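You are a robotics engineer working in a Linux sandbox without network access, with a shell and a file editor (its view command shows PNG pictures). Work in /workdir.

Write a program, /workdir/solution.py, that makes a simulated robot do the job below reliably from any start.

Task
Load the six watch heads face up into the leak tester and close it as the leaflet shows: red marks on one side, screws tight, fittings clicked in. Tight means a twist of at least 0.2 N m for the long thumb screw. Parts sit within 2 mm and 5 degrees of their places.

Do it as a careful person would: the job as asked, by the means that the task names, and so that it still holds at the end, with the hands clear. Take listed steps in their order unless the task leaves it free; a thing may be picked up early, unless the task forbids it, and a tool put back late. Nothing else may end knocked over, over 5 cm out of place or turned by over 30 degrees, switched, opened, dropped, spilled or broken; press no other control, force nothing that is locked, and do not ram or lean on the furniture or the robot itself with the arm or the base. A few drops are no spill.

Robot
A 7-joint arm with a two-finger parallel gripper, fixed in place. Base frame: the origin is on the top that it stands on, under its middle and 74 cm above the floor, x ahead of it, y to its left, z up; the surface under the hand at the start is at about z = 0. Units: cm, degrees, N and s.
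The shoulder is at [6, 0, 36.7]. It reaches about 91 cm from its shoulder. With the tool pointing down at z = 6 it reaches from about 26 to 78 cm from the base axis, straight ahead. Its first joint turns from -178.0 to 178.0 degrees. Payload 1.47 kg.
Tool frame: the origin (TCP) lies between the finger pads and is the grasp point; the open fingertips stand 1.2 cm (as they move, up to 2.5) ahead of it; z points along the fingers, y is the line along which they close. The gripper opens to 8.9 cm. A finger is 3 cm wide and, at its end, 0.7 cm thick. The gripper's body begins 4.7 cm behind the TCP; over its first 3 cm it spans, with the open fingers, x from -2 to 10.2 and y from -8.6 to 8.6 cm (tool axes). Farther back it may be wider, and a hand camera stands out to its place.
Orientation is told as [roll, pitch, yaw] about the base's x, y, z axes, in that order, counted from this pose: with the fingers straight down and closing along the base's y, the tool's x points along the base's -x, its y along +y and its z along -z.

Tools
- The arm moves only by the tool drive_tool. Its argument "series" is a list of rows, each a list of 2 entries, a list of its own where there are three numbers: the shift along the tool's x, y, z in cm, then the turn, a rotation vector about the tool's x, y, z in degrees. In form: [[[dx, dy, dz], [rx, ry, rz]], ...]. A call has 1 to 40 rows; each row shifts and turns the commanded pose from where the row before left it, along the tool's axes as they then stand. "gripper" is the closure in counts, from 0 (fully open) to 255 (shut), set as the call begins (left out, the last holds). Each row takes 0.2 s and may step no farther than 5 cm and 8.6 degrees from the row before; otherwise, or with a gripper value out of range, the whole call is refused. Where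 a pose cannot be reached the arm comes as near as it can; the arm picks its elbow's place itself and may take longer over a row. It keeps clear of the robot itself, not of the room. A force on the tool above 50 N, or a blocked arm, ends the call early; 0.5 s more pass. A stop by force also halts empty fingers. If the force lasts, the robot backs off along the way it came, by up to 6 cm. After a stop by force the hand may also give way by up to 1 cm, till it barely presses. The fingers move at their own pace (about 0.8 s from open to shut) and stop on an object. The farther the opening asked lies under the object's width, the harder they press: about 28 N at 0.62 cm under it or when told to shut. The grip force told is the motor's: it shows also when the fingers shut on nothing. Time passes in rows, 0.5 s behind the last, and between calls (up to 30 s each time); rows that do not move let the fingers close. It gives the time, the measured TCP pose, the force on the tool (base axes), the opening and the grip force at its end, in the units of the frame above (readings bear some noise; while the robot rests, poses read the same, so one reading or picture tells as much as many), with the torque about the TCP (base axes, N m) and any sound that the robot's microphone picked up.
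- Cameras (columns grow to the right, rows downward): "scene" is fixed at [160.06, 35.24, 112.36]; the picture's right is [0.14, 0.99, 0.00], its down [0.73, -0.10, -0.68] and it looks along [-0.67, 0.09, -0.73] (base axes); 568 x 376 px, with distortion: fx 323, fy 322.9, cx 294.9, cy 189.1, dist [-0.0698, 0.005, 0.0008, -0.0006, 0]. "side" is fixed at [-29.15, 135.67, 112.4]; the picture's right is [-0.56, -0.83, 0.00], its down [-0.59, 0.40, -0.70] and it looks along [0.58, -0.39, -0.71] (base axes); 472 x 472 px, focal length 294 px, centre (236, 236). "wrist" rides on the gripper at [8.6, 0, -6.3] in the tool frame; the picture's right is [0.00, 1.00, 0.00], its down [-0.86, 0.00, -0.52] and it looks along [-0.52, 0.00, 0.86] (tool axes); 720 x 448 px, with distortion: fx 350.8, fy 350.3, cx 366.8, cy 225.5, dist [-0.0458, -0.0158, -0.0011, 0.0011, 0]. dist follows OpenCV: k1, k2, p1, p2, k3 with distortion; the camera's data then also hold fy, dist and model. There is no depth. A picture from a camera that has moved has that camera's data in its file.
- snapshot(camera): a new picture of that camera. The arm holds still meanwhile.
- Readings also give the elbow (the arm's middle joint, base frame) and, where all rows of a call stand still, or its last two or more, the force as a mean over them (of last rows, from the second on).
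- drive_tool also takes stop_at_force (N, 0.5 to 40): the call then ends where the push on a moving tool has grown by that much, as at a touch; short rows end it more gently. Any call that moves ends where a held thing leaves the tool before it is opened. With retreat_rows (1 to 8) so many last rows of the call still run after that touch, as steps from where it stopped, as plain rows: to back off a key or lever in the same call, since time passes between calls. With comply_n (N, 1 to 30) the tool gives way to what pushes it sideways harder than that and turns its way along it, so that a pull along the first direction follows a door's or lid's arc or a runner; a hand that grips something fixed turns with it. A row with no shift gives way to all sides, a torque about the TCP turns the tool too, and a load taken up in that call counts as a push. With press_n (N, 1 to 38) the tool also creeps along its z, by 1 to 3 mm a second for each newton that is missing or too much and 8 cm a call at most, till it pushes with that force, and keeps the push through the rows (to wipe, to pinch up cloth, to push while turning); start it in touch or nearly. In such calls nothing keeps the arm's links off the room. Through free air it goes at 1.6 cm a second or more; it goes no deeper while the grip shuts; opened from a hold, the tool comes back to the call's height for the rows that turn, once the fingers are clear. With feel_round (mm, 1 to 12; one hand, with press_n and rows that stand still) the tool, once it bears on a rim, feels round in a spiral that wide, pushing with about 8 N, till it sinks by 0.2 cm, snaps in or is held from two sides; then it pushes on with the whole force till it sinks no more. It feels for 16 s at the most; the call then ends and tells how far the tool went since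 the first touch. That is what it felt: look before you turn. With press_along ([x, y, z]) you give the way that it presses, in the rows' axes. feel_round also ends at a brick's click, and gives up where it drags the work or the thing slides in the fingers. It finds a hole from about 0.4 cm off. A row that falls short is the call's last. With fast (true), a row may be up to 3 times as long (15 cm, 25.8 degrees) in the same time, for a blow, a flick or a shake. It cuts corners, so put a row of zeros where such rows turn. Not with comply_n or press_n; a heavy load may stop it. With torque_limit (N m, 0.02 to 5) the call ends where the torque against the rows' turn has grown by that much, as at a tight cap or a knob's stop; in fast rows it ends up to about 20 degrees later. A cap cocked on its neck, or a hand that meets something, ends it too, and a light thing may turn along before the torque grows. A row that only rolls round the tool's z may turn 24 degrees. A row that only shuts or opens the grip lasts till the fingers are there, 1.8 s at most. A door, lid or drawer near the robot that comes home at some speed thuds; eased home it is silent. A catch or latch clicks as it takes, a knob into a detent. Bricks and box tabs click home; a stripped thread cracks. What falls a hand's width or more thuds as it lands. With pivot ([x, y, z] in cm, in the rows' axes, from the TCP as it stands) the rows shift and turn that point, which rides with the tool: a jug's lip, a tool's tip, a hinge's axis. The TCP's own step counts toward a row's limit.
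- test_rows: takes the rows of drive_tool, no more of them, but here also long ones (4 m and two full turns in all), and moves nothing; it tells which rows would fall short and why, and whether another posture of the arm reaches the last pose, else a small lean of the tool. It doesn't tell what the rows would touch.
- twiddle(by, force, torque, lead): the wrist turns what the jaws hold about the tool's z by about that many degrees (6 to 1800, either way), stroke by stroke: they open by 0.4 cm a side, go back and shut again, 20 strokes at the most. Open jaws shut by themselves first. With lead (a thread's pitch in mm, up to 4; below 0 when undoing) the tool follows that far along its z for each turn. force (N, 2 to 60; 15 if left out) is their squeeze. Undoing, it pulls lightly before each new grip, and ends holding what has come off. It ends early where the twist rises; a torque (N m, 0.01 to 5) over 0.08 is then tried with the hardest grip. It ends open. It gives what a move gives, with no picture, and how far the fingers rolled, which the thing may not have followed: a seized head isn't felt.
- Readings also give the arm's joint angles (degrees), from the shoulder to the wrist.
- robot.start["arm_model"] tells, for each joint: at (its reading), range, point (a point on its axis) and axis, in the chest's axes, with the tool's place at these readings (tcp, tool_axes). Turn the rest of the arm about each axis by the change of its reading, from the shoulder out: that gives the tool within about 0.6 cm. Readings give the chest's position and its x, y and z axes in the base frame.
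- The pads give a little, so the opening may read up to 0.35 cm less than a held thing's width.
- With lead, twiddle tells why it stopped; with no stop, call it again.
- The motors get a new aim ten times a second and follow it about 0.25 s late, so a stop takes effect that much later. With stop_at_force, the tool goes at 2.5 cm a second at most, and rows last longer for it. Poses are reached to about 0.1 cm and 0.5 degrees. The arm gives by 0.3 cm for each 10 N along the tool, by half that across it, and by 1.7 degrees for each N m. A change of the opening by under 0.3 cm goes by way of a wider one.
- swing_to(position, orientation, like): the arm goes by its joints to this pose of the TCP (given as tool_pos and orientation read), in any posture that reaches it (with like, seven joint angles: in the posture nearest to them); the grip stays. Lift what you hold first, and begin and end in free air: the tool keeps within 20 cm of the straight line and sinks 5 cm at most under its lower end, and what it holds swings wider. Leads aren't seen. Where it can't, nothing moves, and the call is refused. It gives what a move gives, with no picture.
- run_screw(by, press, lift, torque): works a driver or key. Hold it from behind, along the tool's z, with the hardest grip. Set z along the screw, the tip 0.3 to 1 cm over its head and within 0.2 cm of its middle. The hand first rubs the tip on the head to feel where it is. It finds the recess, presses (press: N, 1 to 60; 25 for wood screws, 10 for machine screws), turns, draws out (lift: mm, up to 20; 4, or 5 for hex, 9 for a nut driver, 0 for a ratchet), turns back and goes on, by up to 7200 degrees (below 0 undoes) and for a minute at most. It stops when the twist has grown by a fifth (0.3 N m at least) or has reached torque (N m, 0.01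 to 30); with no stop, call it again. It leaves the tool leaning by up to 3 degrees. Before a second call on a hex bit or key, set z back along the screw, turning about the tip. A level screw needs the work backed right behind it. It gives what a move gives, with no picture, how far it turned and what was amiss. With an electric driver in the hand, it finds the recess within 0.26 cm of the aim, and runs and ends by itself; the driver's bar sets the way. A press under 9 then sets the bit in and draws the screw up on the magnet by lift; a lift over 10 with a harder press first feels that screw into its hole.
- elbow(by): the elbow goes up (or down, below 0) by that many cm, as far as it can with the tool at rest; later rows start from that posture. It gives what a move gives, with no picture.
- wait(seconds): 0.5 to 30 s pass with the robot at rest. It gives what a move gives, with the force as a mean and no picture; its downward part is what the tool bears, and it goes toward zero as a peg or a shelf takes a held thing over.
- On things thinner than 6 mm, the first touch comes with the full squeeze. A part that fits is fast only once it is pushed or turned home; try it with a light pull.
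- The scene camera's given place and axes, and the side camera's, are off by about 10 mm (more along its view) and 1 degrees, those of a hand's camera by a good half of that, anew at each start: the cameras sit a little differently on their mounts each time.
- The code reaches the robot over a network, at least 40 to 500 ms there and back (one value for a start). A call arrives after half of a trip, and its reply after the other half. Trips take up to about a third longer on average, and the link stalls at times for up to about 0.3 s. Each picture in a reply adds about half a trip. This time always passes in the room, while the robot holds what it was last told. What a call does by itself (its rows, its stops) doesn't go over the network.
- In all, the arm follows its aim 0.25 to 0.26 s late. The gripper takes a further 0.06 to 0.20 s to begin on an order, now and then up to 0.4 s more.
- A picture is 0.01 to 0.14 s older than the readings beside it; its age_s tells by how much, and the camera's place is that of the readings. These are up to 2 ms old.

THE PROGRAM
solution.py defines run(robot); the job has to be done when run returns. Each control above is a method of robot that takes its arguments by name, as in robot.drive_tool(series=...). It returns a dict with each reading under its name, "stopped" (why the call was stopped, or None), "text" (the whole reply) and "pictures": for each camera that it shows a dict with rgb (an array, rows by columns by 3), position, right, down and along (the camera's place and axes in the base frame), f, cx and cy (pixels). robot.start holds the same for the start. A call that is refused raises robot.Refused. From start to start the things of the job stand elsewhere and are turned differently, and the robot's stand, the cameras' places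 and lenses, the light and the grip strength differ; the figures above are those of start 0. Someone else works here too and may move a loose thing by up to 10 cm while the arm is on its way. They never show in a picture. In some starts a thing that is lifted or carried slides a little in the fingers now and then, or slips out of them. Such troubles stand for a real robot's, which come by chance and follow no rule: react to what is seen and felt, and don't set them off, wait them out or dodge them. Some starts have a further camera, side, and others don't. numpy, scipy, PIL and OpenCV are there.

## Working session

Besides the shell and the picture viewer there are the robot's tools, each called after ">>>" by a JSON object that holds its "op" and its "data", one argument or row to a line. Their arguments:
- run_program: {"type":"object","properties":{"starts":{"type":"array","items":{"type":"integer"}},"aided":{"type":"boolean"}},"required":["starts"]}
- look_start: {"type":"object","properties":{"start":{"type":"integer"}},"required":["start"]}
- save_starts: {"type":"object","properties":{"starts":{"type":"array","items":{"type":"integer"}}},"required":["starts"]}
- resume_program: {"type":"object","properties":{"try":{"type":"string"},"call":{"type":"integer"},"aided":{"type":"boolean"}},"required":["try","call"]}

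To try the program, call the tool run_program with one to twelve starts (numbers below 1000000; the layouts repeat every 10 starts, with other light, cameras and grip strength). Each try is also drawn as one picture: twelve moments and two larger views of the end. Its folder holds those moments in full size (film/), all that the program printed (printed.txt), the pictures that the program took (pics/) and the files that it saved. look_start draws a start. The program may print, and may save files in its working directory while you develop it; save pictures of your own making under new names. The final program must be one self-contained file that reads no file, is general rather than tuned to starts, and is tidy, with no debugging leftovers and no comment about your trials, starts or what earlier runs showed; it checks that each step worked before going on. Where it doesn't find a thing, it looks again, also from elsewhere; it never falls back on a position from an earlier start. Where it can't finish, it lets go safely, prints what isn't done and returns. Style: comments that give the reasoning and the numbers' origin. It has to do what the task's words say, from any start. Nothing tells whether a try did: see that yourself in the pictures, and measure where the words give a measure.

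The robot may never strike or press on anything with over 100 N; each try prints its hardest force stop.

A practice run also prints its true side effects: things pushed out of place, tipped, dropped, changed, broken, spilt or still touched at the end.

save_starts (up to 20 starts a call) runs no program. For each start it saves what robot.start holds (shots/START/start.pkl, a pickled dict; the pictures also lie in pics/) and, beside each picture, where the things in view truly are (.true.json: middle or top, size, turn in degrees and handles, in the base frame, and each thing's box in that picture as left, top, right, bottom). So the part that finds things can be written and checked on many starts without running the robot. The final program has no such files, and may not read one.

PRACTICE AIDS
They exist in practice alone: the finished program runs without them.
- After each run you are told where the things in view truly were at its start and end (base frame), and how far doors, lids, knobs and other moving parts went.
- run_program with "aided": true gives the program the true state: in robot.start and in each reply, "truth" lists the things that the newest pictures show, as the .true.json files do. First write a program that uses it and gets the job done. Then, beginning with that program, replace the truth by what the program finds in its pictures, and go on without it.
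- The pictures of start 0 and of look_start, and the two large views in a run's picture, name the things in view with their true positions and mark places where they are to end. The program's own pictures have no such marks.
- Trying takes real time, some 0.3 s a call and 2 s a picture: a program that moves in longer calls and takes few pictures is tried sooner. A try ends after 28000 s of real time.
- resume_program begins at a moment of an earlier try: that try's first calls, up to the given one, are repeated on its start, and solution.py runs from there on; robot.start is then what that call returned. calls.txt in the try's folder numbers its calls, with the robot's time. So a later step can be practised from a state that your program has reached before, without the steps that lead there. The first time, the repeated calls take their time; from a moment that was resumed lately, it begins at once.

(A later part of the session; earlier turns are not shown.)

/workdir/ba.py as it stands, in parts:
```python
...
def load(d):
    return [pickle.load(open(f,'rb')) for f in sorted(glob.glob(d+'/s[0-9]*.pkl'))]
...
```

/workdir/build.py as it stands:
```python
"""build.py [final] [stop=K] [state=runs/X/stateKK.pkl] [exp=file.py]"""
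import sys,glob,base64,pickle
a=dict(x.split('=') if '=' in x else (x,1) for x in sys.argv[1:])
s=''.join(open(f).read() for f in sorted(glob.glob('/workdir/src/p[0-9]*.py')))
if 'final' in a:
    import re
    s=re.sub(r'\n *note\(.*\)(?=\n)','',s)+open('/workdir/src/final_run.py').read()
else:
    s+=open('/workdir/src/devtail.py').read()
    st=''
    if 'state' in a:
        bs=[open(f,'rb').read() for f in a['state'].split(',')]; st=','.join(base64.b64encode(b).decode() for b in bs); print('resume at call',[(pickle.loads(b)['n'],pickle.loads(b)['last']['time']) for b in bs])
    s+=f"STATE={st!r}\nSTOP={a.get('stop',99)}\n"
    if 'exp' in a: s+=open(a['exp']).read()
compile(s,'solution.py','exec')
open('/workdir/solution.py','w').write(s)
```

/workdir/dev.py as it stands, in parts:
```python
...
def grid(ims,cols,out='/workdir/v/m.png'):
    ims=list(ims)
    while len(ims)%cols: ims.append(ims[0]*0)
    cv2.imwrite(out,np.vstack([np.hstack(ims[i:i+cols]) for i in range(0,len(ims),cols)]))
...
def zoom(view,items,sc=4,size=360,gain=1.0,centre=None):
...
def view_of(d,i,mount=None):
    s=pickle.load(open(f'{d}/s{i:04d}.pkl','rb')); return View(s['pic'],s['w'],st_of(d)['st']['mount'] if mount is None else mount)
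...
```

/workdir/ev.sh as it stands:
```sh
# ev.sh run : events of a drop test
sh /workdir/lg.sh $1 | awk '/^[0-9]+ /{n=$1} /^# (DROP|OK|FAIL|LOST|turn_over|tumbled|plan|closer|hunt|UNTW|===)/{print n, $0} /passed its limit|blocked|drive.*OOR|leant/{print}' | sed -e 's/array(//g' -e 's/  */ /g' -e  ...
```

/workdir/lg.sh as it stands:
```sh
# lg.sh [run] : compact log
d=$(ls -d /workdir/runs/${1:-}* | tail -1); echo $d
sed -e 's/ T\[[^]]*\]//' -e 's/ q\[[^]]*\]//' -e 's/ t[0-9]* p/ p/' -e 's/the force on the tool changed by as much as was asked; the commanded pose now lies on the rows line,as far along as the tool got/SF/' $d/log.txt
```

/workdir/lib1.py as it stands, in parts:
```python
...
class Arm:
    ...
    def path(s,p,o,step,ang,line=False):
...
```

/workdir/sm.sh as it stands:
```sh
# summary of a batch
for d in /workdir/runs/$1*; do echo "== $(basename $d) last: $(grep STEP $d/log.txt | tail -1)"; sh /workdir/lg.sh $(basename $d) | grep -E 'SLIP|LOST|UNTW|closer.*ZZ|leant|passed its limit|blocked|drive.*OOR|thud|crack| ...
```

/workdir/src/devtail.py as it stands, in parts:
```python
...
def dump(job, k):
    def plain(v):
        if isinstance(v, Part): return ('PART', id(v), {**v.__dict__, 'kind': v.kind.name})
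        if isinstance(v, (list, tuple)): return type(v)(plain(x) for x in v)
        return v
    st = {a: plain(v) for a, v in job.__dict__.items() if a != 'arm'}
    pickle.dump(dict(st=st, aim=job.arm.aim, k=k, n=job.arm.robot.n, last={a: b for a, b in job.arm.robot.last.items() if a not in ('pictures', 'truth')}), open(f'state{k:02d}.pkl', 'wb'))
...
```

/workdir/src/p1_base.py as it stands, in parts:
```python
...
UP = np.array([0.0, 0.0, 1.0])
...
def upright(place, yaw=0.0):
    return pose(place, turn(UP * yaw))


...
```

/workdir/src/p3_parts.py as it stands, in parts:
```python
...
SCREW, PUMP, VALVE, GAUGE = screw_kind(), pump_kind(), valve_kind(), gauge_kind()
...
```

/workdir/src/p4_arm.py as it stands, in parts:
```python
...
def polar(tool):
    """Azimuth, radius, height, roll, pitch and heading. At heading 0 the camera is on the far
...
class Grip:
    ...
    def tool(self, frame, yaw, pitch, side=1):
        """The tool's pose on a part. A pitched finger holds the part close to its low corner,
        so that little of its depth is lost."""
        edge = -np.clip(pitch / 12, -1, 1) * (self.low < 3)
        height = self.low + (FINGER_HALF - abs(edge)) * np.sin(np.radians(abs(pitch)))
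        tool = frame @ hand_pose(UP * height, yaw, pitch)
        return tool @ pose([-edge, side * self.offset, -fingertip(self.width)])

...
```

View /workdir/v/m.png

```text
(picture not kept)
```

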